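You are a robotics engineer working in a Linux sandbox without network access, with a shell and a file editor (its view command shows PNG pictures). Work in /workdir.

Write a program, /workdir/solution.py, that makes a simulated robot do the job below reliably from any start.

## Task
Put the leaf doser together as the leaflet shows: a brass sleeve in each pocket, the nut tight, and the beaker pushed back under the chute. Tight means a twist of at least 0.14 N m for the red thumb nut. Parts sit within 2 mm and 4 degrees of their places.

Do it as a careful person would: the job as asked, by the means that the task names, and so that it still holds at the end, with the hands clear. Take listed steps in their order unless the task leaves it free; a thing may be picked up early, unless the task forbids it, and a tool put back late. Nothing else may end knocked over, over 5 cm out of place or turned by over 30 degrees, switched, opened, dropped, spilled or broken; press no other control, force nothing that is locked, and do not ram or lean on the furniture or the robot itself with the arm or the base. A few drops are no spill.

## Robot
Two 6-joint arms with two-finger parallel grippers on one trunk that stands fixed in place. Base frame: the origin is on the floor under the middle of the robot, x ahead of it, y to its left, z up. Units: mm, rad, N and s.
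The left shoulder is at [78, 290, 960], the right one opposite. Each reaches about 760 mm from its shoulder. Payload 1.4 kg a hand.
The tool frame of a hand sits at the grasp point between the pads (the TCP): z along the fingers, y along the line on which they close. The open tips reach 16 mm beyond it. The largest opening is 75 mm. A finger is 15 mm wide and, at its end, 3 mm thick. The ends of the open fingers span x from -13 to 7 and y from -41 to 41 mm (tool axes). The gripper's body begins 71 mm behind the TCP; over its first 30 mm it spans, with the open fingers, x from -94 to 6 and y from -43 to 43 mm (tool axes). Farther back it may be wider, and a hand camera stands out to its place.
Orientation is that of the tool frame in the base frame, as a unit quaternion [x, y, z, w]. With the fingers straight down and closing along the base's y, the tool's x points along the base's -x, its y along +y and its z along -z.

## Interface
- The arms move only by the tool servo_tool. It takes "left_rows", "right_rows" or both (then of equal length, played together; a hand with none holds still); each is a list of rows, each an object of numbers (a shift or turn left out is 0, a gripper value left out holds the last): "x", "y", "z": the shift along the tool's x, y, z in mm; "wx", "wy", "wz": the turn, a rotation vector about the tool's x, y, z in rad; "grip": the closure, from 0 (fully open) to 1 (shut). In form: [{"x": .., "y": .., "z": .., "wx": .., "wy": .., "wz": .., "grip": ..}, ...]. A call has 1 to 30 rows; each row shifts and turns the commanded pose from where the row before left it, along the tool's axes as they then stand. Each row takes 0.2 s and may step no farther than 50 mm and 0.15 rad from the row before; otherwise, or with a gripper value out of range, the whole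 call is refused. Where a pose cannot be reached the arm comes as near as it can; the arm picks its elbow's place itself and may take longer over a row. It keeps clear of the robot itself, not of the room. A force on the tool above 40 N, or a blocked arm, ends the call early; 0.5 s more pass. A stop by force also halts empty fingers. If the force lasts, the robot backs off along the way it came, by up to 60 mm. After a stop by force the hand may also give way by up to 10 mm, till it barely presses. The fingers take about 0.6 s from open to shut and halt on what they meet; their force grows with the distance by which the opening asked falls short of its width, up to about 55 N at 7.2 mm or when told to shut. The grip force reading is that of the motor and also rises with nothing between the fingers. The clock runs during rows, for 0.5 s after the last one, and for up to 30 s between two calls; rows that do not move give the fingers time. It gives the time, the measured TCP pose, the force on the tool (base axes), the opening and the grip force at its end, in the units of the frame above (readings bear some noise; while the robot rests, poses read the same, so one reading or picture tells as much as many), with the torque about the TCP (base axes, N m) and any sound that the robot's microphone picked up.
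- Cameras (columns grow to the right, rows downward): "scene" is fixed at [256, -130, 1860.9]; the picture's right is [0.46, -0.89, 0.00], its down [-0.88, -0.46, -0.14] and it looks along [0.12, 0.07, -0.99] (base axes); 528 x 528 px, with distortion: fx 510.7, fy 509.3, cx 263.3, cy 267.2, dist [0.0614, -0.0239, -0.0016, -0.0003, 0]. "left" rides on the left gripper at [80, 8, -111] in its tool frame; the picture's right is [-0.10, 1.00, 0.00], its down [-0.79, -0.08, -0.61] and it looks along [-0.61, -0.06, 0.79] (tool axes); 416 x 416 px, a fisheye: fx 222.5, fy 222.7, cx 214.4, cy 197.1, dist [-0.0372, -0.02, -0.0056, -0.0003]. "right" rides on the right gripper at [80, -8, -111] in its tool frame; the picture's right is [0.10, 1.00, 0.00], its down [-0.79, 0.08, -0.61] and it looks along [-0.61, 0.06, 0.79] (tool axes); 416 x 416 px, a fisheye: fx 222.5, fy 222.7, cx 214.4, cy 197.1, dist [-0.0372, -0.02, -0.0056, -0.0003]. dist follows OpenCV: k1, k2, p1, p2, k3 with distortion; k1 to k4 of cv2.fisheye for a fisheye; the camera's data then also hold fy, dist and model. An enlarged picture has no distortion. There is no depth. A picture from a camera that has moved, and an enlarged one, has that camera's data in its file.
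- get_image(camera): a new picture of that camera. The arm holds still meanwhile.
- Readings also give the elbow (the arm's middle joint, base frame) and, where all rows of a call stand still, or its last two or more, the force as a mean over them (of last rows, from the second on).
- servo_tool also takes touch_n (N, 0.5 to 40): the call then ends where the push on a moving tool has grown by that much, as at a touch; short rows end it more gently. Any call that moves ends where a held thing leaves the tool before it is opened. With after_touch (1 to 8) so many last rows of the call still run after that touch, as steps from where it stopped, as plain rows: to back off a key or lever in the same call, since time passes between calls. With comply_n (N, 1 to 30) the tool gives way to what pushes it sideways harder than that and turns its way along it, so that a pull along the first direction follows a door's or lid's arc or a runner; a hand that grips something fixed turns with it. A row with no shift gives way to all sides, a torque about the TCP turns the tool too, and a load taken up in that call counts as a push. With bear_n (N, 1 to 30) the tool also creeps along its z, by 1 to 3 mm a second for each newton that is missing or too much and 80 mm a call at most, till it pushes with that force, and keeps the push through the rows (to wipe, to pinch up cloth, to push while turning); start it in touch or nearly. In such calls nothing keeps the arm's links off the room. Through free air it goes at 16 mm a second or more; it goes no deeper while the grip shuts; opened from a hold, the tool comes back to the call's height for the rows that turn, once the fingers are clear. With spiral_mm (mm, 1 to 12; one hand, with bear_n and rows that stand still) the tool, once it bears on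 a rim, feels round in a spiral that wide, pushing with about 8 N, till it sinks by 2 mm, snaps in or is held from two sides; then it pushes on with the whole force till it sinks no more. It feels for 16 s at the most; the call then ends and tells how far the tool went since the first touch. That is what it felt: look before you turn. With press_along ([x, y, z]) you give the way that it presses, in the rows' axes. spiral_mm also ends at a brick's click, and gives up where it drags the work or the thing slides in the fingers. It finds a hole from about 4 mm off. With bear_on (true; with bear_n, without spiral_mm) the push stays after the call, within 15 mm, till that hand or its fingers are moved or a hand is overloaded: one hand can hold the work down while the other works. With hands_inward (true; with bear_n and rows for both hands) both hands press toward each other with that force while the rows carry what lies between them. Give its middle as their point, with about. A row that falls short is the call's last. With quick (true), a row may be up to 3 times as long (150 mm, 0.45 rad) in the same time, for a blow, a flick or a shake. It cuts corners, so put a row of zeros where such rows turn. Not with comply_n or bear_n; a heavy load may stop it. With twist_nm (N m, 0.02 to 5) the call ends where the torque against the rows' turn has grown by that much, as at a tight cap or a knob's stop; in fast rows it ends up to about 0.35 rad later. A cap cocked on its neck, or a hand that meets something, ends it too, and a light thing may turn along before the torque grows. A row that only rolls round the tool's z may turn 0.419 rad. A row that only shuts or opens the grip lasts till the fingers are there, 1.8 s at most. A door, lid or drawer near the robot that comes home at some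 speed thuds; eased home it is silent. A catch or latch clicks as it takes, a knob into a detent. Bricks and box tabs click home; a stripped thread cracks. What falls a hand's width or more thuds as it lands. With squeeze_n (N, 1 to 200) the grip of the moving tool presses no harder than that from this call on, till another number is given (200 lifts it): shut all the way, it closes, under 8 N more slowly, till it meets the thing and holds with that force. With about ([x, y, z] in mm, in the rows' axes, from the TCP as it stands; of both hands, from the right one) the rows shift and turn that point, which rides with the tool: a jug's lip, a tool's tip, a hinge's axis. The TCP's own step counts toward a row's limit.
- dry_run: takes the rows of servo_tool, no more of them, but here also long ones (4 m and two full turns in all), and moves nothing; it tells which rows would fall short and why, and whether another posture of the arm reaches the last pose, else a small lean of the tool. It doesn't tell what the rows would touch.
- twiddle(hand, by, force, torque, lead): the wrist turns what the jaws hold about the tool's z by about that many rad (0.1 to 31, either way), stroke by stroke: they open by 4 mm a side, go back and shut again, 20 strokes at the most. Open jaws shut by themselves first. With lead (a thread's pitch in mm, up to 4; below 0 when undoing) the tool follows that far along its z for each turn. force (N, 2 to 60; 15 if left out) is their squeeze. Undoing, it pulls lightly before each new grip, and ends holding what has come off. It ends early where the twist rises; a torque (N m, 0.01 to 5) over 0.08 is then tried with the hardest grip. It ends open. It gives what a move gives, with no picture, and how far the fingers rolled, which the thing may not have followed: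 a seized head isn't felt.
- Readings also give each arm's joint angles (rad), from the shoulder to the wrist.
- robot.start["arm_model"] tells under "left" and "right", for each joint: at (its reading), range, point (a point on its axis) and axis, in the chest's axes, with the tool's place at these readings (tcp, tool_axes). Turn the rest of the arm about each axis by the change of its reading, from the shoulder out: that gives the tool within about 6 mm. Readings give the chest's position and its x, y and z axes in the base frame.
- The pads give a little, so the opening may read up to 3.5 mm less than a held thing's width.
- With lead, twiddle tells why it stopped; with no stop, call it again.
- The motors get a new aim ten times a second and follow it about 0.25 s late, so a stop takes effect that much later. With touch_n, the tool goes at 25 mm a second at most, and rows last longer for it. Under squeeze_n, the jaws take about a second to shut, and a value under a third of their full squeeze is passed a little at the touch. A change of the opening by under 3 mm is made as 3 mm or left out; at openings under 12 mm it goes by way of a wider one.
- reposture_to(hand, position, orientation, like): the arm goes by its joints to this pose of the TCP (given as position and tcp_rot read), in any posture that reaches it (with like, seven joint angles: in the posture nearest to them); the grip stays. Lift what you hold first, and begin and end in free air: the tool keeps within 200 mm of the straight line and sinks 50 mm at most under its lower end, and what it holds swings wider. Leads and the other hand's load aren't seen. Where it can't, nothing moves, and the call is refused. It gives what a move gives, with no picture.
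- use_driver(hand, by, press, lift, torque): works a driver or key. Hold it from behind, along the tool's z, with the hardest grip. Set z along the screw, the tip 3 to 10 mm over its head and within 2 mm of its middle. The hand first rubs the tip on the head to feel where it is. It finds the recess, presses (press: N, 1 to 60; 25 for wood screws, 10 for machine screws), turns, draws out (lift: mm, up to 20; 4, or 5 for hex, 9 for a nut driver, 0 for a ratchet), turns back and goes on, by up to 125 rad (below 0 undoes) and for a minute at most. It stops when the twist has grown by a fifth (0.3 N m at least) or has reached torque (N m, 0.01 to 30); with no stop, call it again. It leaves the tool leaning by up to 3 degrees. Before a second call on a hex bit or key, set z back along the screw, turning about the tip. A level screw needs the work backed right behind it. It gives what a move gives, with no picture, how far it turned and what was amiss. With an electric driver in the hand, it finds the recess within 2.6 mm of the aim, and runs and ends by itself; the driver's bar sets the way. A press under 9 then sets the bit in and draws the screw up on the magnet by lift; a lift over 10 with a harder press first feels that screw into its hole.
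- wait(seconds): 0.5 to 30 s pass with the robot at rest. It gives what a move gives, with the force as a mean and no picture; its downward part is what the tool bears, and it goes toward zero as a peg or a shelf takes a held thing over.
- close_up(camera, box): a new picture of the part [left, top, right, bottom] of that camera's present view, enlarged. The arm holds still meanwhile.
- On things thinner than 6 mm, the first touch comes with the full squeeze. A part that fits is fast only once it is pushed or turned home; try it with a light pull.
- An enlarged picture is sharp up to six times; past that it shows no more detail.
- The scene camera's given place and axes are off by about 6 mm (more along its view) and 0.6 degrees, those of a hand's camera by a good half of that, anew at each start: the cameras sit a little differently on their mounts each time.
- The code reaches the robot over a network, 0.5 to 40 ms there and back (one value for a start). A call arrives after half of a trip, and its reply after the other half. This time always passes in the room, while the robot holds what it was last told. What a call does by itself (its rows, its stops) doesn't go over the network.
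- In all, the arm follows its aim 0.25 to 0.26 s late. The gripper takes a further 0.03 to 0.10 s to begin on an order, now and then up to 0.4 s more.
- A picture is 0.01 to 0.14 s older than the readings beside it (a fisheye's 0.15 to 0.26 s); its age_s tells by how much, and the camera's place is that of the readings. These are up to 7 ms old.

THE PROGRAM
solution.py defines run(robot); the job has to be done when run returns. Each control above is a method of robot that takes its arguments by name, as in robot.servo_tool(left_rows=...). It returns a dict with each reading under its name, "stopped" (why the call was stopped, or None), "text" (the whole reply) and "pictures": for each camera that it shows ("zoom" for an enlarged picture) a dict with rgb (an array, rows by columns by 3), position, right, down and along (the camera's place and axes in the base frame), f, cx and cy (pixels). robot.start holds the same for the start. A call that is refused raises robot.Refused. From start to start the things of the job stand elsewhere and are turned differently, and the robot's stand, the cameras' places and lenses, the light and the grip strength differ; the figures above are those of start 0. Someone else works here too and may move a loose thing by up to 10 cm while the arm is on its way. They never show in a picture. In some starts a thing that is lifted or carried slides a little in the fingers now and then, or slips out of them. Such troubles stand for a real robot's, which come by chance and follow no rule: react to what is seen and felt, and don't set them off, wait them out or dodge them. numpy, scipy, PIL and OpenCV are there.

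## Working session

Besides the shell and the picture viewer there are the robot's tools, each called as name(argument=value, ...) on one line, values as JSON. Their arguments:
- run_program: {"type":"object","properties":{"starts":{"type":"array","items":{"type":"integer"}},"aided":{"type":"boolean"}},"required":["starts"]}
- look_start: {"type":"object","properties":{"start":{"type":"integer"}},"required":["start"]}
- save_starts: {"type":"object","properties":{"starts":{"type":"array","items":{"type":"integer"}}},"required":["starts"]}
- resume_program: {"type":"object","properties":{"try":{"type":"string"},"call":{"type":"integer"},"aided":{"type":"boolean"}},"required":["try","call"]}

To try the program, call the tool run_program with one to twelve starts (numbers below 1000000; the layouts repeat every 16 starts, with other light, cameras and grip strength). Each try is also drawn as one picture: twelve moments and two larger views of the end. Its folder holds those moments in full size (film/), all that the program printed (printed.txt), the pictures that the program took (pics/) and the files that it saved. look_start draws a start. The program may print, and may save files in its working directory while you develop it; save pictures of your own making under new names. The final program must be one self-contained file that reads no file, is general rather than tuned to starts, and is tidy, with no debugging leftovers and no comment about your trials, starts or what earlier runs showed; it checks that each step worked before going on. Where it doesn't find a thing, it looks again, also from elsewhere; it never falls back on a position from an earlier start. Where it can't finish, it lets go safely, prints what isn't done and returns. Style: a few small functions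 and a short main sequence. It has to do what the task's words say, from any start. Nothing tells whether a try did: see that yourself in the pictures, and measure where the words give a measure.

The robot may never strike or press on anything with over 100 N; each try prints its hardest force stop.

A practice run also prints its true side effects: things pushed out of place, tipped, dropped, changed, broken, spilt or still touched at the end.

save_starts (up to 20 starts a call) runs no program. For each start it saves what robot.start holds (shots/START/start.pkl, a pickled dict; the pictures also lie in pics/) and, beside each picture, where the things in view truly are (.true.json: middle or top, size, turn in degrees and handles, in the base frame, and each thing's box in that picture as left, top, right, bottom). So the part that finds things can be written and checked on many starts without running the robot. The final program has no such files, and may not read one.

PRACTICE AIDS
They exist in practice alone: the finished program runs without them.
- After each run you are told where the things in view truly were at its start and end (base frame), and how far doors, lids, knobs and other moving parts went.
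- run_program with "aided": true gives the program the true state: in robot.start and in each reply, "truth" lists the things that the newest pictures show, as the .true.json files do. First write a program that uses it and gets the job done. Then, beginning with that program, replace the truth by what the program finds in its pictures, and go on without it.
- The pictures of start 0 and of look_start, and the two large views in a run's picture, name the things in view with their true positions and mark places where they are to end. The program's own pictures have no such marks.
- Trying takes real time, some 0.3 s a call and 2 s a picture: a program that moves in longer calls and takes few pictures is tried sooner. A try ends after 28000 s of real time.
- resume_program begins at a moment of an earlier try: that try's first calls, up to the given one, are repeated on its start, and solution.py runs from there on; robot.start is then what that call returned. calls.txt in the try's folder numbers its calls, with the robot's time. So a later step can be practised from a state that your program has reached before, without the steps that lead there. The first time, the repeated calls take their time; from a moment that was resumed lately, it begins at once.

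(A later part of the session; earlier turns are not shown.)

run_program(starts=[168,169,202,171,172,173,174,175,176,177,178,182])

```text
start 168: the program ran to its end; ended at 1284 s after 482 calls; force stops 0; side effects: none; picture: runs/043_start168/film.png
truly, at the start (base frame, mm): copper chute middle [352.0, 77.0, 759.0], turned -1.0 degrees; dosing wheel middle [529.0, 111.0, 761.0], turned 78.0 degrees; brass dosing sleeve middle [311.0, 136.0, 744.0], turned -92.0 degrees; brass dosing sleeve middle [464.0, 241.0, 755.0], turned -150.0 degrees; brass dosing sleeve middle [393.0, 359.0, 745.0], turned 158.0 degrees; brass dosing sleeve middle [428.0, 329.0, 745.0], turned -2.0 degrees; brass dosing sleeve middle [506.0, 336.0, 745.0], turned -46.0 degrees; wheel cover middle [540.0, -251.0, 754.0], turned 156.0 degrees; steel hopper middle [518.0, -415.0, 797.0], turned 166.0 degrees; hopper lid middle [341.0, -407.0, 754.0], turned 64.0 degrees; catch beaker middle [371.0, -260.0, 761.0], turned -90.0 degrees; red thumb nut middle [380.0, -194.0, 756.0], turned -128.0 degrees; doser stand middle [455.0, -60.0, 824.0], turned -90.0 degrees; doser board middle [465.0, -60.0, 745.0], turned -90.0 degrees
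truly, at the end (base frame, mm): copper chute middle [428.0, -60.0, 832.0], turned -57.0 degrees; dosing wheel middle [468.0, -59.0, 873.0], turned 54.0 degrees; brass dosing sleeve middle [481.0, -97.0, 867.0], turned -147.0 degrees; brass dosing sleeve middle [481.0, -22.0, 867.0], turned -178.0 degrees; brass dosing sleeve middle [436.0, -36.0, 867.0], turned 142.0 degrees; brass dosing sleeve middle [508.0, -59.0, 867.0], turned -92.0 degrees; brass dosing sleeve middle [435.0, -83.0, 867.0], turned -107.0 degrees; wheel cover middle [479.0, -60.0, 896.0], turned -90.0 degrees; steel hopper middle [507.0, -59.0, 952.0], turned -126.0 degrees; hopper lid middle [507.0, -58.0, 1017.0], turned 53.0 degrees; catch beaker middle [429.0, -59.0, 775.0], turned -167.0 degrees; red thumb nut middle [467.0, -60.0, 911.0], turned -178.0 degrees
the doser is put together

start 169: the program ran to its end; ended at 1315 s after 496 calls; force stops 0; side effects: none; picture: runs/043_start169/film.png
truly, at the start (base frame, mm): copper chute middle [356.0, 135.0, 744.0], turned -89.0 degrees; dosing wheel middle [616.0, 136.0, 761.0], turned 132.0 degrees; brass dosing sleeve middle [457.0, 146.0, 755.0], turned 141.0 degrees; brass dosing sleeve middle [577.0, 261.0, 755.0], turned -89.0 degrees; brass dosing sleeve middle [416.0, 296.0, 755.0], turned 164.0 degrees; brass dosing sleeve middle [542.0, 340.0, 744.0], turned 4.0 degrees; brass dosing sleeve middle [486.0, 322.0, 745.0], turned 63.0 degrees; wheel cover middle [547.0, -232.0, 754.0], turned -98.0 degrees; steel hopper middle [550.0, -383.0, 797.0], turned 14.0 degrees; hopper lid middle [441.0, -403.0, 754.0], turned -169.0 degrees; catch beaker middle [421.0, -260.0, 761.0], turned -90.0 degrees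; red thumb nut middle [425.0, -185.0, 756.0], turned -90.0 degrees
truly, at the end (base frame, mm): copper chute middle [478.0, -60.0, 832.0], turned 94.0 degrees; dosing wheel middle [518.0, -59.0, 873.0], turned 126.0 degrees; brass dosing sleeve middle [486.0, -36.0, 867.0], turned 143.0 degrees; brass dosing sleeve middle [531.0, -97.0, 867.0], turned 61.0 degrees; wheel cover middle [529.0, -59.0, 896.0], turned -91.0 degrees; steel hopper middle [558.0, -60.0, 952.0], turned 52.0 degrees; hopper lid middle [557.0, -59.0, 1017.0], turned -89.0 degrees; catch beaker middle [478.0, -61.0, 775.0], turned -130.0 degrees; red thumb nut middle [517.0, -60.0, 911.0], turned -49.0 degrees
the sleeve is not where it was
the doser is put together

start 202: the program ran to its end; ended at 1736 s after 646 calls; force stops 0; side effects: none; picture: runs/043_start202/film.png
truly, at the start (base frame, mm): copper chute middle [500.0, 113.0, 759.0], turned 172.0 degrees; dosing wheel middle [691.0, 175.0, 761.0], turned -51.0 degrees; brass dosing sleeve middle [511.0, 174.0, 755.0], turned 148.0 degrees; brass dosing sleeve middle [542.0, 224.0, 755.0], turned -7.0 degrees; brass dosing sleeve middle [618.0, 346.0, 745.0], turned 142.0 degrees; brass dosing sleeve middle [525.0, 356.0, 745.0], turned 64.0 degrees; brass dosing sleeve middle [549.0, 275.0, 755.0], turned -94.0 degrees; wheel cover middle [647.0, -231.0, 754.0], turned -98.0 degrees; steel hopper middle [665.0, -350.0, 797.0], turned -90.0 degrees; hopper lid middle [511.0, -403.0, 754.0], turned 68.0 degrees; catch beaker middle [521.0, -260.0, 761.0], turned -90.0 degrees; red thumb nut middle [764.0, -360.0, 745.0], turned -82.0 degrees
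truly, at the end (base frame, mm): copper chute middle [578.0, -59.0, 832.0], turned 162.0 degrees; dosing wheel middle [619.0, -59.0, 873.0], turned -91.0 degrees; brass dosing sleeve middle [587.0, -35.0, 867.0], turned 130.0 degrees; brass dosing sleeve middle [631.0, -97.0, 867.0], turned 121.0 degrees; brass dosing sleeve middle [586.0, -82.0, 867.0], turned 19.0 degrees; wheel cover middle [630.0, -59.0, 896.0], turned -90.0 degrees; steel hopper middle [657.0, -60.0, 952.0], turned -103.0 degrees; hopper lid middle [657.0, -60.0, 1017.0], turned 74.0 degrees; catch beaker middle [579.0, -60.0, 775.0], turned -72.0 degrees; red thumb nut middle [618.0, -59.0, 911.0], turned -135.0 degrees
the cover cannot be put there as it is held
no way to grip the nut
no way to grip the nut
the doser is put together

start 171: the program ran to its end; ended at 1612 s after 591 calls; force stops 0; side effects: none; picture: runs/043_start171/film.png
truly, at the start (base frame, mm): copper chute middle [403.0, 160.0, 759.0], turned 18.0 degrees; dosing wheel middle [577.0, 225.0, 761.0], turned 70.0 degrees; brass dosing sleeve middle [430.0, 240.0, 755.0], turned -90.0 degrees; brass dosing sleeve middle [470.0, 293.0, 755.0], turned -87.0 degrees; brass dosing sleeve middle [454.0, 433.0, 744.0], turned 175.0 degrees; brass dosing sleeve middle [664.0, 416.0, 745.0], turned 124.0 degrees; brass dosing sleeve middle [508.0, 354.0, 755.0], turned 19.0 degrees; wheel cover middle [568.0, -131.0, 754.0], turned -8.0 degrees; steel hopper middle [689.0, -297.0, 762.0], turned -102.0 degrees; hopper lid middle [385.0, -254.0, 752.0], turned -116.0 degrees; catch beaker middle [421.0, -160.0, 761.0], turned -90.0 degrees; red thumb nut middle [524.0, -260.0, 756.0], turned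 49.0 degrees; doser stand middle [505.0, 40.0, 824.0], turned -90.0 degrees; doser board middle [515.0, 40.0, 745.0], turned -90.0 degrees
truly, at the end (base frame, mm): copper chute middle [477.0, 40.0, 832.0], turned 47.0 degrees; dosing wheel middle [518.0, 39.0, 873.0], turned 54.0 degrees; brass dosing sleeve middle [485.0, 63.0, 867.0], turned -106.0 degrees; brass dosing sleeve middle [485.0, 16.0, 867.0], turned -114.0 degrees; brass dosing sleeve middle [558.0, 40.0, 867.0], turned -176.0 degrees; brass dosing sleeve middle [530.0, 2.0, 867.0], turned 132.0 degrees; wheel cover middle [529.0, 39.0, 896.0], turned -89.0 degrees; steel hopper middle [557.0, 40.0, 952.0], turned -11.0 degrees; hopper lid middle [557.0, 41.0, 1017.0], turned -96.0 degrees; catch beaker middle [478.0, 41.0, 775.0], turned -141.0 degrees; red thumb nut middle [517.0, 40.0, 911.0], turned 50.0 degrees
the doser is put together

start 172: the program ran to its end; ended at 1352 s after 509 calls; force stops 0; side effects: none; picture: runs/043_start172/film.png
truly, at the start (base frame, mm): copper chute middle [352.0, 333.0, 744.0], turned 82.0 degrees; dosing wheel middle [550.0, 240.0, 761.0], turned -90.0 degrees; brass dosing sleeve middle [442.0, 230.0, 755.0], turned -76.0 degrees; brass dosing sleeve middle [481.0, 445.0, 745.0], turned -171.0 degrees; brass dosing sleeve middle [614.0, 429.0, 745.0], turned -44.0 degrees; brass dosing sleeve middle [538.0, 353.0, 755.0], turned 116.0 degrees; brass dosing sleeve middle [615.0, 344.0, 755.0], turned 119.0 degrees; wheel cover middle [547.0, -132.0, 754.0], turned -98.0 degrees; steel hopper middle [601.0, -374.0, 762.0], turned -103.0 degrees; hopper lid middle [390.0, -289.0, 754.0], turned 36.0 degrees; catch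 beaker middle [405.0, -150.0, 761.0], turned -122.0 degrees; red thumb nut middle [423.0, -70.0, 756.0], turned -15.0 degrees; doser stand middle [505.0, 40.0, 824.0], turned -90.0 degrees; doser board middle [515.0, 40.0, 745.0], turned -90.0 degrees
truly, at the end (base frame, mm): copper chute middle [477.0, 40.0, 832.0], turned 54.0 degrees; dosing wheel middle [517.0, 41.0, 873.0], turned -90.0 degrees; brass dosing sleeve middle [486.0, 64.0, 867.0], turned -72.0 degrees; brass dosing sleeve middle [485.0, 16.0, 867.0], turned 81.0 degrees; brass dosing sleeve middle [530.0, 3.0, 867.0], turned 57.0 degrees; wheel cover middle [530.0, 40.0, 896.0], turned -91.0 degrees; steel hopper middle [558.0, 39.0, 952.0], turned -32.0 degrees; hopper lid middle [557.0, 39.0, 1017.0], turned 55.0 degrees; catch beaker middle [478.0, 40.0, 775.0], turned -170.0 degrees; red thumb nut middle [517.0, 40.0, 911.0], turned -15.0 degrees
the chute is not in the fingers
the doser is put together

start 173: the program ran to its end; ended at 1293 s after 500 calls; force stops 0; side effects: none; picture: runs/043_start173/film.png
truly, at the start (base frame, mm): copper chute middle [440.0, 125.0, 759.0], turned -90.0 degrees; dosing wheel middle [571.0, 169.0, 761.0], turned 72.0 degrees; brass dosing sleeve middle [443.0, 176.0, 755.0], turned 17.0 degrees; brass dosing sleeve middle [436.0, 401.0, 745.0], turned -6.0 degrees; brass dosing sleeve middle [421.0, 339.0, 755.0], turned -40.0 degrees; brass dosing sleeve middle [566.0, 372.0, 745.0], turned 24.0 degrees; brass dosing sleeve middle [507.0, 386.0, 745.0], turned -9.0 degrees; wheel cover middle [547.0, -182.0, 754.0], turned -98.0 degrees; steel hopper middle [597.0, -344.0, 797.0], turned 0.0 degrees; hopper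 lid middle [443.0, -310.0, 754.0], turned -90.0 degrees; catch beaker middle [421.0, -210.0, 761.0], turned -90.0 degrees; red thumb nut middle [402.0, -149.0, 756.0], turned 37.0 degrees; doser stand middle [505.0, -10.0, 824.0], turned -90.0 degrees; doser board middle [515.0, -10.0, 745.0], turned -90.0 degrees
truly, at the end (base frame, mm): copper chute middle [477.0, -10.0, 832.0], turned -49.0 degrees; dosing wheel middle [518.0, -9.0, 873.0], turned 55.0 degrees; brass dosing sleeve middle [531.0, -47.0, 867.0], turned 16.0 degrees; brass dosing sleeve middle [530.0, 28.0, 867.0], turned -103.0 degrees; brass dosing sleeve middle [559.0, -9.0, 867.0], turned -6.0 degrees; brass dosing sleeve middle [486.0, -34.0, 867.0], turned -50.0 degrees; wheel cover middle [529.0, -9.0, 896.0], turned -91.0 degrees; steel hopper middle [557.0, -10.0, 952.0], turned 40.0 degrees; hopper lid middle [556.0, -10.0, 1017.0], turned -80.0 degrees; catch beaker middle [479.0, -10.0, 775.0], turned -128.0 degrees; red thumb nut middle [517.0, -10.0, 911.0], turned 86.0 degrees
stopped in row 8 (left hand): the held thing left the tool; the commanded pose is now the measured one
the doser is put together

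start 174: the program ran to its end; ended at 1325 s after 503 calls; force stops 0; side effects: none; picture: runs/043_start174/film.png
truly, at the start (base frame, mm): copper chute middle [299.0, 140.0, 744.0], turned 91.0 degrees; dosing wheel middle [558.0, 172.0, 761.0], turned 59.0 degrees; brass dosing sleeve middle [426.0, 126.0, 755.0], turned -81.0 degrees; brass dosing sleeve middle [568.0, 317.0, 745.0], turned 31.0 degrees; brass dosing sleeve middle [492.0, 336.0, 745.0], turned 4.0 degrees; brass dosing sleeve middle [393.0, 295.0, 755.0], turned 44.0 degrees; brass dosing sleeve middle [370.0, 213.0, 755.0], turned 73.0 degrees; wheel cover middle [497.0, -232.0, 754.0], turned -98.0 degrees; steel hopper middle [474.0, -360.0, 797.0], turned 5.0 degrees; hopper lid middle [364.0, -394.0, 754.0], turned -114.0 degrees; catch beaker middle [371.0, -260.0, 761.0], turned -90.0 degrees; red thumb nut middle [375.0, -185.0, 756.0], turned -90.0 degrees; doser stand middle [455.0, -60.0, 824.0], turned -90.0 degrees; doser board middle [465.0, -60.0, 745.0], turned -90.0 degrees
truly, at the end (base frame, mm): copper chute middle [427.0, -60.0, 832.0], turned -145.0 degrees; dosing wheel middle [468.0, -60.0, 873.0], turned 54.0 degrees; brass dosing sleeve middle [435.0, -83.0, 867.0], turned -87.0 degrees; brass dosing sleeve middle [480.0, -22.0, 867.0], turned 39.0 degrees; brass dosing sleeve middle [435.0, -36.0, 867.0], turned 88.0 degrees; wheel cover middle [480.0, -60.0, 896.0], turned -89.0 degrees; steel hopper middle [507.0, -59.0, 952.0], turned 66.0 degrees; hopper lid middle [507.0, -58.0, 1017.0], turned -14.0 degrees; catch beaker middle [429.0, -60.0, 775.0], turned -153.0 degrees; red thumb nut middle [468.0, -60.0, 911.0], turned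 -138.0 degrees
the doser is put together

start 175: the program ran to its end; ended at 1554 s after 575 calls; force stops 0; side effects: none; picture: runs/043_start175/film.png
truly, at the start (base frame, mm): copper chute middle [440.0, 75.0, 759.0], turned -90.0 degrees; dosing wheel middle [550.0, 140.0, 761.0], turned -90.0 degrees; brass dosing sleeve middle [430.0, 140.0, 755.0], turned -90.0 degrees; brass dosing sleeve middle [430.0, 202.0, 755.0], turned -90.0 degrees; brass dosing sleeve middle [454.0, 361.0, 745.0], turned -19.0 degrees; brass dosing sleeve middle [572.0, 272.0, 755.0], turned 88.0 degrees; brass dosing sleeve middle [657.0, 207.0, 745.0], turned -122.0 degrees; wheel cover middle [547.0, -232.0, 754.0], turned -98.0 degrees; steel hopper middle [629.0, -360.0, 797.0], turned 178.0 degrees; hopper lid middle [430.0, -387.0, 754.0], turned -45.0 degrees; catch beaker middle [416.0, -245.0, 761.0], turned -139.0 degrees; red thumb nut middle [425.0, -185.0, 756.0], turned -90.0 degrees; doser stand middle [505.0, -60.0, 824.0], turned -90.0 degrees; doser board middle [515.0, -60.0, 745.0], turned -90.0 degrees
truly, at the end (base frame, mm): copper chute middle [477.0, -60.0, 832.0], turned 33.0 degrees; dosing wheel middle [518.0, -60.0, 873.0], turned -89.0 degrees; brass dosing sleeve middle [486.0, -83.0, 867.0], turned -67.0 degrees; brass dosing sleeve middle [486.0, -36.0, 867.0], turned -87.0 degrees; brass dosing sleeve middle [530.0, -21.0, 867.0], turned -86.0 degrees; brass dosing sleeve middle [558.0, -59.0, 867.0], turned 65.0 degrees; wheel cover middle [530.0, -59.0, 896.0], turned -91.0 degrees; steel hopper middle [559.0, -59.0, 952.0], turned -140.0 degrees; hopper lid middle [559.0, -59.0, 1017.0], turned -45.0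 degrees; catch beaker middle [478.0, -61.0, 775.0], turned -177.0 degrees; red thumb nut middle [517.0, -60.0, 911.0], turned -139.0 degrees
stopped in row 5 (right hand): the held thing left the tool; the commanded pose is now the measured one
stopped in row 6 (left hand): the held thing left the tool; the commanded pose is now the measured one
stopped in row 6 (left hand): the held thing left the tool; the commanded pose is now the measured one
the doser is put together

start 176: the program ran to its end; ended at 1269 s after 503 calls; force stops 0; side effects: none; picture: runs/043_start176/film.png
truly, at the start (base frame, mm): copper chute middle [358.0, 109.0, 759.0], turned 41.0 degrees; dosing wheel middle [484.0, 178.0, 761.0], turned -101.0 degrees; brass dosing sleeve middle [378.0, 206.0, 755.0], turned -168.0 degrees; brass dosing sleeve middle [419.0, 281.0, 755.0], turned 20.0 degrees; brass dosing sleeve middle [553.0, 381.0, 745.0], turned -97.0 degrees; brass dosing sleeve middle [455.0, 366.0, 745.0], turned -5.0 degrees; brass dosing sleeve middle [603.0, 239.0, 749.0], turned 157.0 degrees; wheel cover middle [497.0, -182.0, 754.0], turned -98.0 degrees; steel hopper middle [530.0, -333.0, 797.0], turned -66.0 degrees; hopper lid middle [400.0, -335.0, 754.0], turned -176.0 degrees; catch beaker middle [371.0, -210.0, 761.0], turned -90.0 degrees; red thumb nut middle [375.0, -135.0, 756.0], turned -90.0 degrees; doser stand middle [455.0, -10.0, 824.0], turned -90.0 degrees; doser board middle [465.0, -10.0, 745.0], turned -90.0 degrees
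truly, at the end (base frame, mm): copper chute middle [428.0, -10.0, 832.0], turned 90.0 degrees; dosing wheel middle [468.0, -10.0, 873.0], turned -89.0 degrees; brass dosing sleeve middle [435.0, 13.0, 867.0], turned -135.0 degrees; brass dosing sleeve middle [481.0, 29.0, 867.0], turned 1.0 degrees; brass dosing sleeve middle [437.0, -33.0, 867.0], turned -119.0 degrees; brass dosing sleeve middle [509.0, -9.0, 867.0], turned 159.0 degrees; wheel cover middle [479.0, -10.0, 896.0], turned -90.0 degrees; steel hopper middle [506.0, -10.0, 952.0], turned -26.0 degrees; hopper lid middle [506.0, -9.0, 1017.0], turned -96.0 degrees; catch beaker middle [429.0, -10.0, 775.0], turned -155.0 degrees; red thumb nut middle [468.0, -10.0, 911.0], turned -129.0 degrees
the doser is put together

start 177: the program ran to its end; ended at 1218 s after 469 calls; force stops 0; side effects: none; picture: runs/043_start177/film.png
truly, at the start (base frame, mm): copper chute middle [390.0, 175.0, 759.0], turned -90.0 degrees; dosing wheel middle [526.0, 259.0, 761.0], turned 164.0 degrees; brass dosing sleeve middle [311.0, 253.0, 744.0], turned -95.0 degrees; brass dosing sleeve middle [442.0, 446.0, 745.0], turned 89.0 degrees; brass dosing sleeve middle [569.0, 419.0, 745.0], turned -108.0 degrees; brass dosing sleeve middle [445.0, 382.0, 755.0], turned -27.0 degrees; brass dosing sleeve middle [504.0, 433.0, 745.0], turned 152.0 degrees; wheel cover middle [497.0, -132.0, 754.0], turned -98.0 degrees; steel hopper middle [478.0, -370.0, 765.0], turned 109.0 degrees; hopper lid middle [382.0, -326.0, 753.0], turned 100.0 degrees; catch beaker middle [330.0, -176.0, 757.0], turned 128.0 degrees; red thumb nut middle [375.0, -85.0, 756.0], turned -90.0 degrees; doser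 stand middle [455.0, 40.0, 824.0], turned -90.0 degrees; doser board middle [465.0, 40.0, 745.0], turned -90.0 degrees
truly, at the end (base frame, mm): copper chute middle [427.0, 40.0, 832.0], turned -61.0 degrees; dosing wheel middle [468.0, 40.0, 873.0], turned 127.0 degrees; brass dosing sleeve middle [481.0, 3.0, 867.0], turned -117.0 degrees; brass dosing sleeve middle [435.0, 63.0, 867.0], turned 53.0 degrees; brass dosing sleeve middle [480.0, 79.0, 867.0], turned -105.0 degrees; brass dosing sleeve middle [436.0, 16.0, 867.0], turned 87.0 degrees; wheel cover middle [480.0, 40.0, 896.0], turned -90.0 degrees; steel hopper middle [507.0, 40.0, 952.0], turned -171.0 degrees; hopper lid middle [506.0, 40.0, 1017.0], turned -171.0 degrees; catch beaker middle [428.0, 40.0, 775.0], turned 60.0 degrees; red thumb nut middle [467.0, 40.0, 911.0], turned -85.0 degrees
the doser is put together

start 178: the program ran to its end; ended at 1319 s after 498 calls; force stops 0; side effects: none; picture: runs/043_start178/film.png
truly, at the start (base frame, mm): copper chute middle [390.0, 225.0, 759.0], turned -90.0 degrees; dosing wheel middle [499.0, 262.0, 761.0], turned -73.0 degrees; brass dosing sleeve middle [377.0, 310.0, 755.0], turned 40.0 degrees; brass dosing sleeve middle [396.0, 396.0, 755.0], turned 35.0 degrees; brass dosing sleeve middle [603.0, 397.0, 745.0], turned 81.0 degrees; brass dosing sleeve middle [510.0, 474.0, 745.0], turned -165.0 degrees; brass dosing sleeve middle [434.0, 484.0, 744.0], turned 178.0 degrees; wheel cover middle [540.0, -109.0, 754.0], turned -114.0 degrees; steel hopper middle [533.0, -324.0, 762.0], turned 9.0 degrees; hopper lid middle [336.0, -261.0, 752.0], turned -132.0 degrees; catch beaker middle [334.0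, -92.0, 758.0], turned 52.0 degrees; red thumb nut middle [408.0, -120.0, 756.0], turned -53.0 degrees; doser stand middle [455.0, 90.0, 824.0], turned -90.0 degrees; doser board middle [465.0, 90.0, 745.0], turned -90.0 degrees
truly, at the end (base frame, mm): copper chute middle [428.0, 89.0, 832.0], turned -59.0 degrees; dosing wheel middle [468.0, 90.0, 873.0], turned -91.0 degrees; brass dosing sleeve middle [436.0, 114.0, 867.0], turned 158.0 degrees; brass dosing sleeve middle [481.0, 128.0, 867.0], turned -63.0 degrees; brass dosing sleeve middle [508.0, 89.0, 867.0], turned 61.0 degrees; brass dosing sleeve middle [435.0, 66.0, 867.0], turned 112.0 degrees; brass dosing sleeve middle [479.0, 52.0, 867.0], turned 122.0 degrees; wheel cover middle [479.0, 89.0, 896.0], turned -90.0 degrees; steel hopper middle [506.0, 89.0, 952.0], turned 102.0 degrees; hopper lid middle [506.0, 90.0, 1017.0], turned -113.0 degrees; catch beaker middle [428.0, 89.0, 775.0], turned 138.0 degrees; red thumb nut middle [467.0, 90.0, 911.0], turned -33.0 degrees
stopped in row 6 (left hand): the held thing left the tool; the commanded pose is now the measured one
the doser is put together

start 182: the program did not end by itself; ended at 14 s after 22 calls; force stops 0; side effects: none; picture: runs/043_start182/film.png
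truly, at the start (base frame, mm): copper chute middle [440.0, 175.0, 759.0], turned -90.0 degrees; dosing wheel middle [625.0, 200.0, 761.0], turned -170.0 degrees; brass dosing sleeve middle [515.0, 204.0, 755.0], turned -55.0 degrees; brass dosing sleeve middle [481.0, 295.0, 755.0], turned 135.0 degrees; brass dosing sleeve middle [548.0, 434.0, 745.0], turned -71.0 degrees; brass dosing sleeve middle [436.0, 460.0, 745.0], turned 6.0 degrees; brass dosing sleeve middle [603.0, 346.0, 755.0], turned 3.0 degrees; wheel cover middle [547.0, -132.0, 754.0], turned -98.0 degrees; steel hopper middle [572.0, -286.0, 797.0], turned 70.0 degrees; hopper lid middle [431.0, -315.0, 754.0], turned 62.0 degrees; catch beaker middle [383.0, -156.0, 758.0], turned 143.0 degrees; red thumb nut middle [355.0, -77.0, 745.0], turned 87.0 degrees; doser stand middle [505.0, 40.0, 824.0], turned -90.0 degrees; doser board middle [515.0, 40.0, 745.0], turned -90.0 degrees
truly, at the end (base frame, mm): copper chute middle [440.0, 175.0, 759.0], turned -90.0 degrees; dosing wheel middle [625.0, 200.0, 761.0], turned -170.0 degrees; brass dosing sleeve middle [515.0, 204.0, 755.0], turned -55.0 degrees; brass dosing sleeve middle [481.0, 295.0, 755.0], turned 135.0 degrees; brass dosing sleeve middle [548.0, 434.0, 745.0], turned -71.0 degrees; brass dosing sleeve middle [436.0, 460.0, 745.0], turned 6.0 degrees; brass dosing sleeve middle [603.0, 346.0, 755.0], turned 3.0 degrees; wheel cover middle [547.0, -132.0, 754.0], turned -98.0 degrees; steel hopper middle [572.0, -286.0, 797.0], turned 70.0 degrees; hopper lid middle [431.0, -315.0, 754.0], turned 62.0 degrees; catch beaker middle [383.0, -156.0, 758.0], turned 143.0 degrees; red thumb nut middle [355.0, -77.0, 745.0], turned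 87.0 degrees
```

```bash
cd /workdir; ls runs/043_start182; cat runs/043_start182/calls.txt; cat runs/043_start182/printed.txt; ls runs/043_start182/pics; free -m; nproc
```

```text
calls.txt
film
film.png
pics
printed.txt
solution.py
1 2.2 s servo_tool
2 2.2 s close_up
3 6.5 s servo_tool
4 8.4 s servo_tool
5 8.4 s close_up
6 12.7 s servo_tool
7 12.7 s close_up
8 13.1 s close_up
9 13.1 s close_up
10 13.2 s close_up
11 13.2 s close_up
12 13.2 s close_up
13 13.3 s close_up
14 13.3 s close_up
15 13.3 s close_up
16 13.4 s close_up
17 13.4 s close_up
18 13.4 s close_up
19 13.5 s close_up
20 13.5 s close_up
21 13.6 s close_up
22 13.6 s close_up
000_left.json
000_left.png
000_right.json
000_right.png
000_scene.json
000_scene.png
002_zoom.json
002_zoom.png
006_zoom.json
006_zoom.png
009_zoom.json
009_zoom.png
010_zoom.json
010_zoom.png
011_zoom.json
011_zoom.png
012_zoom.json
012_zoom.png
013_zoom.json
013_zoom.png
014_zoom.json
014_zoom.png
015_zoom.json
015_zoom.png
016_zoom.json
016_zoom.png
017_zoom.json
017_zoom.png
018_zoom.json
018_zoom.png
019_zoom.json
019_zoom.png
020_zoom.json
020_zoom.png
021_zoom.json
021_zoom.png
022_zoom.json
022_zoom.png
023_zoom.json
023_zoom.png
024_zoom.json
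024_zoom.png
               total        used        free      shared  buff/cache   available
Mem:            3987         405        3460          13         383        3581
Swap:              0           0           0
2
```

```bash
cd /workdir; cat src/c_vision.py; cat src/d_world.py
```

```text
# ------------------------------------------------------------------ vision

RANDOM = np.random.default_rng(0)
TONES = np.sqrt(np.arange(256, dtype=np.float32) / 255 + 0.02)
GREY_AND_HUES = np.array([(1 / 3, 1 / 3, 1 / 3), (1.5, -1.5, 0), (0.6, 0.6, -1.2)])


def camera_pose(picture):
    T = shift(*picture['position'])
    T[:3, :3] = Rotation.from_matrix(np.c_[picture['right'], picture['down'], picture['along']]).as_matrix()
    return T


def raw_pixels(lens, points):
    """Where points in a camera's frame lie in its plain, distorted picture."""
    K = np.array([[lens['f'], 0, lens['cx']], [0, lens['fy'], lens['cy']], [0, 0, 1.]])
    model = cv2.fisheye if lens['model'] == 'fisheye' else cv2
    points = np.c_[points[:, :2], points[:, Z].clip(1)]
    return model.projectPoints(points[None], np.zeros(3), np.zeros(3), K, np.array(lens['dist'], float))[0].reshape(-1, 2)


class View:
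    """An enlarged picture and its gradients."""

    def __init__(self, picture):
        self.rgb, self.f = np.asarray(picture['rgb'], np.uint8), picture['f']
        self.centre, self.size = np.array([picture['cx'], picture['cy']]), np.array(self.rgb.shape[1::-1])
        channels = cv2.transform(cv2.GaussianBlur(cv2.LUT(self.rgb, TONES), (0, 0), 1), GREY_AND_HUES)
        self.gx, self.gy = (cv2.Sobel(channels, cv2.CV_32F, dx, 1 - dx, scale=1 / 8) for dx in (1, 0))
        self.maps = {}

    def pixels(self, points):
        return self.f * points[:, :2] / points[:, 2:].clip(1) + self.centre

    def shows(self, points):
        u = self.pixels(points)
        return (points[:, Z] > 15) & (u > 3).all(1) & (u < self.size - 4).all(1)

    def edge_maps(self, cell):
        """Coarse maps of edge strength, one for each of twelve directions."""
        if cell not in self.maps:
            xx, xy, yy = (np.einsum('ijk,ijk->ij', a, b) for a, b in ((self.gx,) * 2, (self.gx, self.gy), (self.gy,) * 2))
            maps = []
            for c, s in zip(np.cos(angles(24)[:12]).tolist(), np.sin(angles(24)[:12]).tolist()):
                across = abs(c * c * xx + 2 * c * s * xy + s * s * yy)
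                strength = (np.sqrt(across) - 2 * np.sqrt(abs(xx + yy - across)) - 0.002).clip(0)
                strength = cv2.dilate(strength / (strength + 0.008), np.ones((cell | 1, cell | 1), np.uint8))
                maps.append(cv2.GaussianBlur(strength, (0, 0), 0.6 * cell)[::cell, ::cell].copy())
            self.maps[cell] = np.array(maps) - 0.7 * cv2.GaussianBlur(np.mean(maps, 0), (0, 0), 3)
        return self.maps[cell]

    def peaks(self, u, normals, span):
        """Offsets and strengths of the four best edges along each normal."""
        offsets = np.arange(-span, span + .1, 0.5)
        at = (u[:, None] + normals[:, None] * offsets[:, None]).astype(np.float32)
        gx, gy = (cv2.remap(g, at, None, cv2.INTER_LINEAR) for g in (self.gx, self.gy))
        nx, ny = normals.T[..., None, None]
        across, along = norm(gx * nx + gy * ny, axis=2), norm(gx * ny - gy * nx, axis=2)
        a, b, c = across[:, :-2], across[:, 1:-1], across[:, 2:]
        strength = (b - 1.5 * along[:, 1:-1] - 0.002).clip(0) * ((b > a) & (b >= c))
        exact = offsets[1:-1] + np.clip(0.25 * (a - c) / np.minimum(a - 2 * b + c, -1e-9), -1, 1)
        best = np.argsort(-strength, 1)[:, :4]
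        exact, strength = np.take_along_axis(exact, best, 1), np.take_along_axis(strength, best, 1)
        return exact, strength / (strength + 0.01)


def mosaic(whole, tiles):
    """One picture, as sharp as the tiles, of the part of the whole picture that they cover."""
    f = np.median([tile['f'] for tile in tiles])
    boxes = np.array([(np.array([(0, 0), tile['rgb'].shape[1::-1]]) - (tile['cx'], tile['cy'])) * f / tile['f']
                      for tile in tiles])
    centre, size = -boxes.min((0, 1)), tuple(np.ptp(boxes, axis=(0, 1)).astype(int))

    def warp(picture, image):
        k = f / picture['f']
        corner = centre - k * np.array([picture['cx'], picture['cy']])
        return cv2.warpAffine(np.asarray(image, np.uint8), np.c_[k * np.eye(2), corner], size)
    rgb = warp(whole, whole['rgb'])
    for tile in tiles:
        covered = warp(tile, np.full(tile['rgb'].shape[:2], 255)) == 255
        part = warp(tile, tile['rgb'])[covered]
        rgb[covered] = (part * np.median((rgb[covered][::9] + 1.) / (part[::9] + 1.)) + 0.5).clip(0, 255)
    return dict(rgb=rgb, f=f, cx=centre[X], cy=centre[Y])


def outline(view, shape, C, covers=(), most=400):
    """The edge samples that show of a shape at pose C in the camera: points, pixels, normals."""
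    points, tangents = shape.edges(inv(C)[:3, 3])
    k = np.flatnonzero(view.shows(carry(C, points)))
    k = k[::len(k) // (2 * most) + 1]
    for other, T in [(shape, C), *covers]:
        k = k[~other.hides(carry(inv(T) @ C, points[k]), inv(T)[:3, 3])]
    u = view.pixels(carry(C, points[k]))
    along = view.pixels(carry(C, points[k] + 0.1 * tangents[k])) - u
    length = norm(along, axis=1) + 1e-9
    even = np.flatnonzero(np.diff(np.floor(np.cumsum(np.minimum(1, length * 12 * C[Z, 3] / view.f))), prepend=0))
    even = even[np.unique(u[even] // 2.5 @ (1, 4096), return_index=True)[1]]
    return points[k][even], u[even], (along[:, ::-1] * (-1, 1) / length[:, None])[even]


def agreement(view, shape, C, covers):
    """The share of the outline that the picture bears out, with weight on its weakest direction."""
    _, u, normals = outline(view, shape, C, covers)
    if len(u) < 10:
        return 0
    offsets, strengths = view.peaks(u, normals, 3)
    support = (strengths * np.exp(-0.5 * (offsets / 1.2) ** 2)).max(1)
    ways = (normals @ [np.cos(angles(16)[:8]), np.sin(angles(16)[:8])]) ** 4
    return (support.sum() / (len(u) + 10) + (support @ ways / (ways.sum(0) + 4)).min()) / 2


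def skin_pixels(view, shape, C, covers=(), most=60):
    points = carry(C, shape.skin[::len(shape.skin) // (2 * most) + 1])
    points = points[view.shows(points)]
    for other, T in [(shape, C), *covers]:
        points = points[~other.hides(carry(inv(T), points), inv(T)[:3, 3])]
    return view.pixels(points)


def gather(maps, u, cell, half):
    """The sum of each map at its pixel, for all shifts of up to half cells."""
    total = np.zeros((2 * half + 1, 2 * half + 1), np.float32)
    for grid, (x, y) in zip(maps, (np.round(u / cell).astype(int) - half).tolist()):
        window = grid[max(y, 0):y + 2 * half + 1, max(x, 0):x + 2 * half + 1]
        total[max(-y, 0):, max(-x, 0):][:len(window), :window.shape[1]] += window
    return total


def slide(view, shape, C, reach, cell, covers=(), colour=None):
    """Shifts the outline by up to reach pixels: the best score, and the ray to the shape's middle there."""
    _, u, normals = outline(view, shape, C, covers, 160)
    half, maps = int(reach / cell) + 1, view.edge_maps(cell)
    ways = np.round(np.arctan2(normals[:, Y], normals[:, X]) / np.pi * 12).astype(int) % 12
    scores = gather([maps[way] for way in ways], u, cell, half) / (len(u) + 10)
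    if colour is not None:
        u = skin_pixels(view, shape, C, covers, 30)
        scores *= np.minimum(1, 2 * gather([colour[::cell, ::cell]] * len(u), u, cell, half) / (len(u) + 1))
    ray = carry(C, shape.middle)[0]
    offset = np.array(np.unravel_index(scores.argmax(), scores.shape)[::-1]) - half
    return scores.max(), ray + np.r_[offset * cell * ray[Z] / view.f, 0]


def refine(views, shape, C, prior, info, covers, stages=((12, 30), (6, 12), (4, 1))):
    """Draws a pose onto the edges near it: the pose, what the pictures tell of it, and its score."""
    for span, starts in stages:
        rows = []
        for view in views:
            points, u, normals = outline(view, shape, C, covers)
            if len(u) > 5:
                depth = carry(C, points)[:, 2:]
                pull = np.c_[normals * view.f, ((view.centre - u) * normals).sum(1)] / depth @ C[:3, :3]
                rows.append((np.c_[pull, np.cross(points, pull)], *view.peaks(u, normals, span)))
        if not rows:
            return C, 0 * info, 0
        J, offsets, strengths = (np.vstack(column) for column in zip(*rows))
        error, squares = between(prior, C), (J[:, :, None] * J[:, None]).reshape(-1, 36)
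        x = RANDOM.normal(size=(starts, 6)) @ np.linalg.cholesky(inv(J.T @ J / len(J) * (7 / span) ** 2 + info)).T
        x[0] = 0
        for sigma in np.r_[np.geomspace(span / 4, 0.9, 7), [0.9] * 3]:
            support = strengths * np.exp(-0.5 * ((offsets - (x @ J.T)[..., None]) / sigma) ** 2)
            weights = 1 / (support.sum(2) + 0.3) / (8 * sigma ** 2)
            H = (weights * support.sum(2) @ squares).reshape(-1, 6, 6)
            x = np.linalg.solve(H + info, (weights * (support * offsets).sum(2) @ J - info @ error)[..., None])[..., 0]
        scores = support.max(2).sum(1) / (len(J) + 10)
        best = np.argmax(scores - 0.004 * ((x + error) @ info * (x + error)).sum(1))
        C = C @ step(x[best])
    return C, H[best], scores[best]


def fit(views, shape, prior, doubt, covers=()):
    """The pose in the camera that suits the pictures and a prior with the covariance doubt."""
    info, root = inv(doubt), np.linalg.cholesky(doubt)
    guesses = [prior @ step(root @ x) for x in RANDOM.normal(size=(14, 6))]
    reach = 4 * np.std([views[0].pixels(carry(C, shape.middle))[0] for C in guesses], axis=0).max()
    starts = [prior]
    if reach > 12:
        slid = [(*slide(views[0], shape, C, min(reach, 200), 3 if reach < 70 else 5, covers), C)
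                for C in [prior] + guesses]
        starts += [swing(carry(C, shape.middle)[0], ray) @ C for _, ray, C in sorted(slid, key=lambda s: -s[0])[:3]]
    fits = [refine(views, shape, C, prior, info, covers) for C in starts]
    return max(fits, key=lambda one: one[2] - 0.004 * between(prior, one[0]) @ info @ between(prior, one[0]))
# ------------------------------------------------------------- the bench

# Hue (degrees), saturation and value of each part, once the board is balanced to BOARD_COLOUR.
BOARD_COLOUR = np.array([130, 96, 74])
COLOURS = {
    'lid': ((200, 245), (.25, 1), (.1, 9)), 'wheel': ((-60, 300), (0, .36), (.6, 9)),
    'cover': ((-60, 300), (0, .2), (.25, 1.5)), 'nut': ((-15, 11), (.45, 1), (.1, 9)),
    'beaker': ((33, 55), (.52, 1), (.2, 9)), 'hopper': ((-60, 300), (0, .42), (0, 9)),
    'chute': ((9, 26), (.55, 1), (.08, 9)), 'sleeve': ((23, 42), (.56, 1), (.08, 9)),
}
TOPS, GREY = ('table', 'board'), ('wheel', 'cover', 'hopper')
ROOFS = {'wheel': 142, 'cover': 154.4}
FAIR, HINT_BONUS = 0.36, 0.07
COUNTS = dict.fromkeys(COLOURS, 1) | {'sleeve': len(POCKETS)}
# The two (r, z) corners on which a part lies when it has fallen over.
FLANKS = {'sleeve': ((14.9, 0), (14.9, 30)), 'chute': ((14.2, 8), (16, 34)), 'nut': ((15, 0), (15.2, 31)),
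          'hopper': ((15, 3), (40, 75)), 'beaker': ((21.5, 0), (21.5, 42))}


def lying(kind):
    (r0, z0), (r1, z1) = FLANKS[kind]
    T = spin(Y, np.arctan2(z1 - z0, r1 - r0)) @ shift(-r0, 0, -z0)
    return shift(-carry(T, SHAPES[kind].middle)[0, X]) @ T


def end_for_end(kind):
    return shift(z=2 * SHAPES[kind].middle[Z]) @ spin(X, np.pi)


def rests(kind):
    """The ways in which a part may rest on a level top."""
    yaws = {'wheel': angles(30)[:6], 'cover': angles(36)}.get(kind, [0])
    found = list(spin(Z, yaws) @ shift(-SHAPES[kind].middle[X]))
    if kind in FLANKS:
        found += list(spin(Z, angles(24)[:12 if kind == 'sleeve' else 24]) @ lying(kind))
        found += [end_for_end(kind)] * (kind not in ('sleeve', 'hopper'))
    return found


class Thing:
    def __init__(self, kind, pose):
        self.kind, self.shape, self.pose = kind, SHAPES[kind], pose
        self.seat, self.mounted, self.seen = None, False, True

    @property
    def middle(self):
        return carry(self.pose, self.shape.middle)[0]

    def doubt(self, across, up, lean, yaw):
        """A covariance in the thing's own axes, from sigmas in the room's axes about its middle."""
        R = self.pose[:3, :3].T
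        A = np.block([[R, np.cross(np.eye(3), self.shape.middle) @ R], [0 * R, R]])
        return A @ spread(across, across, up, lean, lean, yaw) @ A.T

    @property
    def points(self):
        return carry(self.pose, self.shape.points)

    def distance(self, points):
        return self.shape.distance(carry(inv(self.pose), points))


class Sight:
    """An enlarged picture, where it was taken from, and what stands in front of the bench in it."""

    def __init__(self, view, camera, covers=(), slop=0):
        self.view, self.camera, self.covers = view, camera, list(covers)
        self.doubt = spread(*[slop] * 3, *[slop / 300] * 3)

    def covered_by(self, things, target):
        """The shapes, with their poses in the camera, that may hide some of the target."""
        def in_front(thing):
            a, b = thing.middle - self.camera[:3, 3], target.middle - self.camera[:3, 3]
            aside = norm(a - b * np.clip(a @ b / (b @ b), 0, 1))
            return thing.kind not in (*TOPS, 'rings', 'wall') and aside < thing.shape.radius + target.shape.radius
        return self.covers + [(thing.shape, inv(self.camera) @ thing.pose) for thing in things
                              if thing is not target and thing.kind not in target.kind and in_front(thing)]

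    def colours(self, board):
        points = carry(inv(self.camera) @ board.pose, [
            (x, y, 0) for x in range(-110, 110, 15) for y in range(-350, 350, 15) if abs(y) > 90])
        x, y = self.view.pixels(points[self.view.shows(points)]).astype(int).T
        gain = BOARD_COLOUR / np.median(self.view.rgb[y, x] + 1., 0) if len(x) > 20 else 1.2
        hsv = cv2.cvtColor(cv2.GaussianBlur(self.view.rgb * np.float32(gain / 255), (0, 0), 1), cv2.COLOR_RGB2HSV)
        hsv[..., 0] = (hsv[..., 0] + 60) % 360 - 60
        return hsv


class Bench:
    """The table with all that is known to be on it."""

    def __init__(self, pose):
        self.pose = pose
        self.stand, self.board, self.table = (Thing(kind, pose) for kind in ('stand', 'board', 'table'))
        self.fixtures = [self.stand, self.board, self.table, Thing('rings', pose), Thing('wall', pose)]
        self.parts = []

    def things(self, but=None):
        return [thing for thing in self.fixtures + self.parts if thing is not but]

    def all(self, kind):
        return [part for part in self.parts if part.kind == kind]

    def loose(self, kind):
        return [part for part in self.all(kind) if not part.mounted]

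    def missing(self):
        return [kind for kind in COUNTS if len(self.all(kind)) < COUNTS[kind]]

    def level(self, points):
        """The height of the top below each point."""
        x, y, z = carry(inv(self.pose), points).T
        roof = max([DECK_TOP] + [ROOFS.get(part.kind, 0) for part in self.parts if part.mounted])

        def over(xs, ys):
            return (x > xs[0]) & (x < xs[1]) & (y > ys[0]) & (y < ys[1])
        return BOARD_TOP + np.select([(np.hypot(x, y) < 62) & (z > roof - 12), over(BASE_X, BASE_Y), over(BOARD_X, BOARD_Y),
                                      over(TABLE_X, TABLE_Y)], [roof, BASE_TOP, 0, -BOARD], -BOARD - 0.5)

    def footing(self, part):
        """The heights of the tops on which a part may bear."""
        points = part.points
        feet = points[points[:, Z] < points[:, Z].min() + (10 if tilt(part.pose) < 1 else 3)][::4]
        return np.unique([self.level(feet + (x, y, 0)) for x in (-2, 2) for y in (-2, 2)])

    def doubt(self, part, across):
        flat = len(self.footing(part)) == 1 and not 0.04 < tilt(part.pose) < 1
        return part.doubt(across, *((0.7, 0.005 if tilt(part.pose) < 1 else 0.05) if flat else (5, 0.15)), 0.12)

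    def spots(self, spacing, on_doser=False):
        points = [(x, y, 0) for x in np.arange(TABLE_X[0] + 20, 330, spacing)
                  for y in np.arange(TABLE_Y[0] + 60, TABLE_Y[1] - 30, spacing)]
        points = carry(self.pose, points + on_doser * list(product((-25, 25), (-25, 25), [200])))
        return np.c_[points[:, :2], self.level(points)]

    def candidates(self, sight, kind, mask, spots):
        """Rough poses at which edges and colour speak for the part, the best first."""
        view, camera, shape, found = sight.view, sight.camera, SHAPES[kind], []
        for spot in spots:
            ray = carry(inv(camera), spot + (0, 0, shape.middle[Z]))
            scale, (x, y) = view.f / ray[0, Z], view.pixels(ray)[0].astype(int)
            wide = int(scale * (50 + shape.radius / 2))
            if not view.shows(ray)[0] or mask[max(y - wide, 0):y + wide, max(x - wide, 0):x + wide].sum() < 0.3 * (
                    scale * shape.radius) ** 2:
                continue
            for T in shift(*spot) @ rests(kind):
                score, ray = slide(view, shape, inv(camera) @ T, 45 * scale, 3, (), mask)
                ray, middle = camera[:3, :3] @ ray, carry(T, shape.middle)[0]
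                lift = self.level(camera[:3, 3] + ray * (middle[Z] - camera[Z, 3]) / ray[Z])[0] - spot[Z]
                found.append((score, shift(*(camera[:3, 3] + ray * (middle[Z] + lift - camera[Z, 3]) / ray[Z]
                                             - middle)) @ T))
        return sorted(found, key=lambda pair: -pair[0])

    def fits_in(self, part):
        """Whether the part is on the table and clear of all else that is known."""
        points = carry(part.pose, part.shape.skin[::5])
        return self.table.distance(np.r_[part.middle[:2], BOARD_TOP - 25])[0] < 8 and all(
            np.mean(other.distance(points) < 1) < 0.25 and norm(other.middle - part.middle) > 20
            for other in self.things(part) if other.kind not in TOPS)

    def settle(self, part, eye):
        """Moves a part along the line of sight until it bears on the top."""
        ray, points = (part.middle - eye) / norm(part.middle - eye), part.points[::3]

        def misfit(t):
            return abs((points[:, Z] + t * ray[Z] - self.level(points + t * ray)).min()) + 0.05 * abs(t)
        part.pose = shift(*ray * min(np.arange(-25, 25), key=misfit)) @ part.pose

    def judge(self, sight, part, mask):
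        """Fits a rough pose to the picture and scores it; a fallen part needs the better evidence."""
        covers = sight.covered_by(self.things(), part)
        for _ in range(2):
            C = fit([sight.view], part.shape, inv(sight.camera) @ part.pose, self.doubt(part, 2) + sight.doubt, covers)[0]
            part.pose = sight.camera @ C
            tops = self.footing(part)
            if len(tops) == 1:
                part.pose = shift(z=tops[0] - part.points[:, Z].min()) @ part.pose
                break
            self.settle(part, sight.camera[:3, 3])
        x, y = skin_pixels(sight.view, part.shape, C, covers).astype(int).T
        colour = min(1, (3 if part.kind == 'hopper' else 2) * mask[y, x].sum() / (len(x) + 3))
        return agreement(sight.view, part.shape, C, covers) * colour * (0.75 if tilt(part.pose) > 2.2 else 1)

    def in_plain_view(self, sight, part):
        C, covers = inv(sight.camera) @ part.pose, sight.covered_by(self.things(), part)
        return sight.view.shows(carry(C, part.shape.points)).all() and (
            len(skin_pixels(sight.view, part.shape, C, covers)) > 0.7 * len(skin_pixels(sight.view, part.shape, C)))

    def search(self, sight, kind, mask, hints):
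        """The parts of a kind that the picture shows and that are not known yet, the surest first."""
        for thing in self.parts + self.fixtures[5:]:
            corners = carry(inv(sight.camera) @ thing.pose, thing.shape.points)
            corners = corners[corners[:, Z] > 15]
            if len(corners) and (kind in GREY or not thing.mounted or thing.kind in (kind, 'chute')):
                cv2.fillConvexPoly(mask, cv2.convexHull(sight.view.pixels(corners).astype(np.int32)), 0)
        judged = [(self.judge(sight, part, mask), part) for part in hints]
        most = len(hints) + 4 + 5 * (COUNTS[kind] - len(self.all(kind)))
        spots = self.spots(70 if sight.camera[Z, 3] > 1300 else 45, kind not in GREY)
        for rough, T in self.candidates(sight, kind, mask, spots):
            part = Thing(kind, T)
            near = [other for _, other in judged[len(hints):] if norm(other.middle - part.middle) < 15]
            if rough > 0.1 and len(judged) < most and len(near) < 4 and self.fits_in(part):
                if all(norm(other.pose[:3, Z] - T[:3, Z]) > 0.3 or kind in ('wheel', 'cover') for other in near):
                    judged.append((self.judge(sight, part, mask), part))
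        judged.sort(key=lambda pair: -pair[0] - HINT_BONUS * (pair[1] in hints))
        return [part for score, part in judged if score > FAIR]

    def update(self, sight, target=None):
        """Checks the loose parts against a picture and adds the missing ones that it shows; the target is sought anew."""
        hsv, added = sight.colours(self.board), []
        for kind in COUNTS:
            mask = cv2.inRange(hsv, *np.array(COLOURS[kind], np.float32).T.copy()) / np.float32(255)
            doubted = [part for part in self.loose(kind) if part is target or (
                self.in_plain_view(sight, part) and self.judge(sight, Thing(kind, part.pose), mask) < FAIR)]
            self.parts = [part for part in self.parts if part not in doubted]
            if len(self.all(kind)) < COUNTS[kind]:
                found = self.search(sight, kind, mask, [Thing(kind, part.pose) for part in doubted])
                for part in found + [part for part in doubted if part is not target]:
                    if len(self.all(kind)) < COUNTS[kind] and self.fits_in(part):
                        self.parts.append(part)
                        added += [part] * (part in found)
        return added


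def locate(sight, shape, poses):
    """Of these poses, each shifted level by up to 150 mm, the one that the picture shows best."""
    scale = sight.view.f / norm(poses[:, :3, 3].mean(0) - sight.camera[:3, 3])

    def tried(T):
        C = inv(sight.camera) @ T
        score, ray = slide(sight.view, shape, C, 150 * scale, max(2, round(4.5 * scale)))
        ray, middle = sight.camera[:3, :3] @ ray, carry(T, shape.middle)[0]
        return score, shift(*(sight.camera[:3, 3] + ray * (middle[Z] - sight.camera[Z, 3]) / ray[Z] - middle)) @ T
    return max(map(tried, poses), key=lambda pair: pair[0])[1]
```

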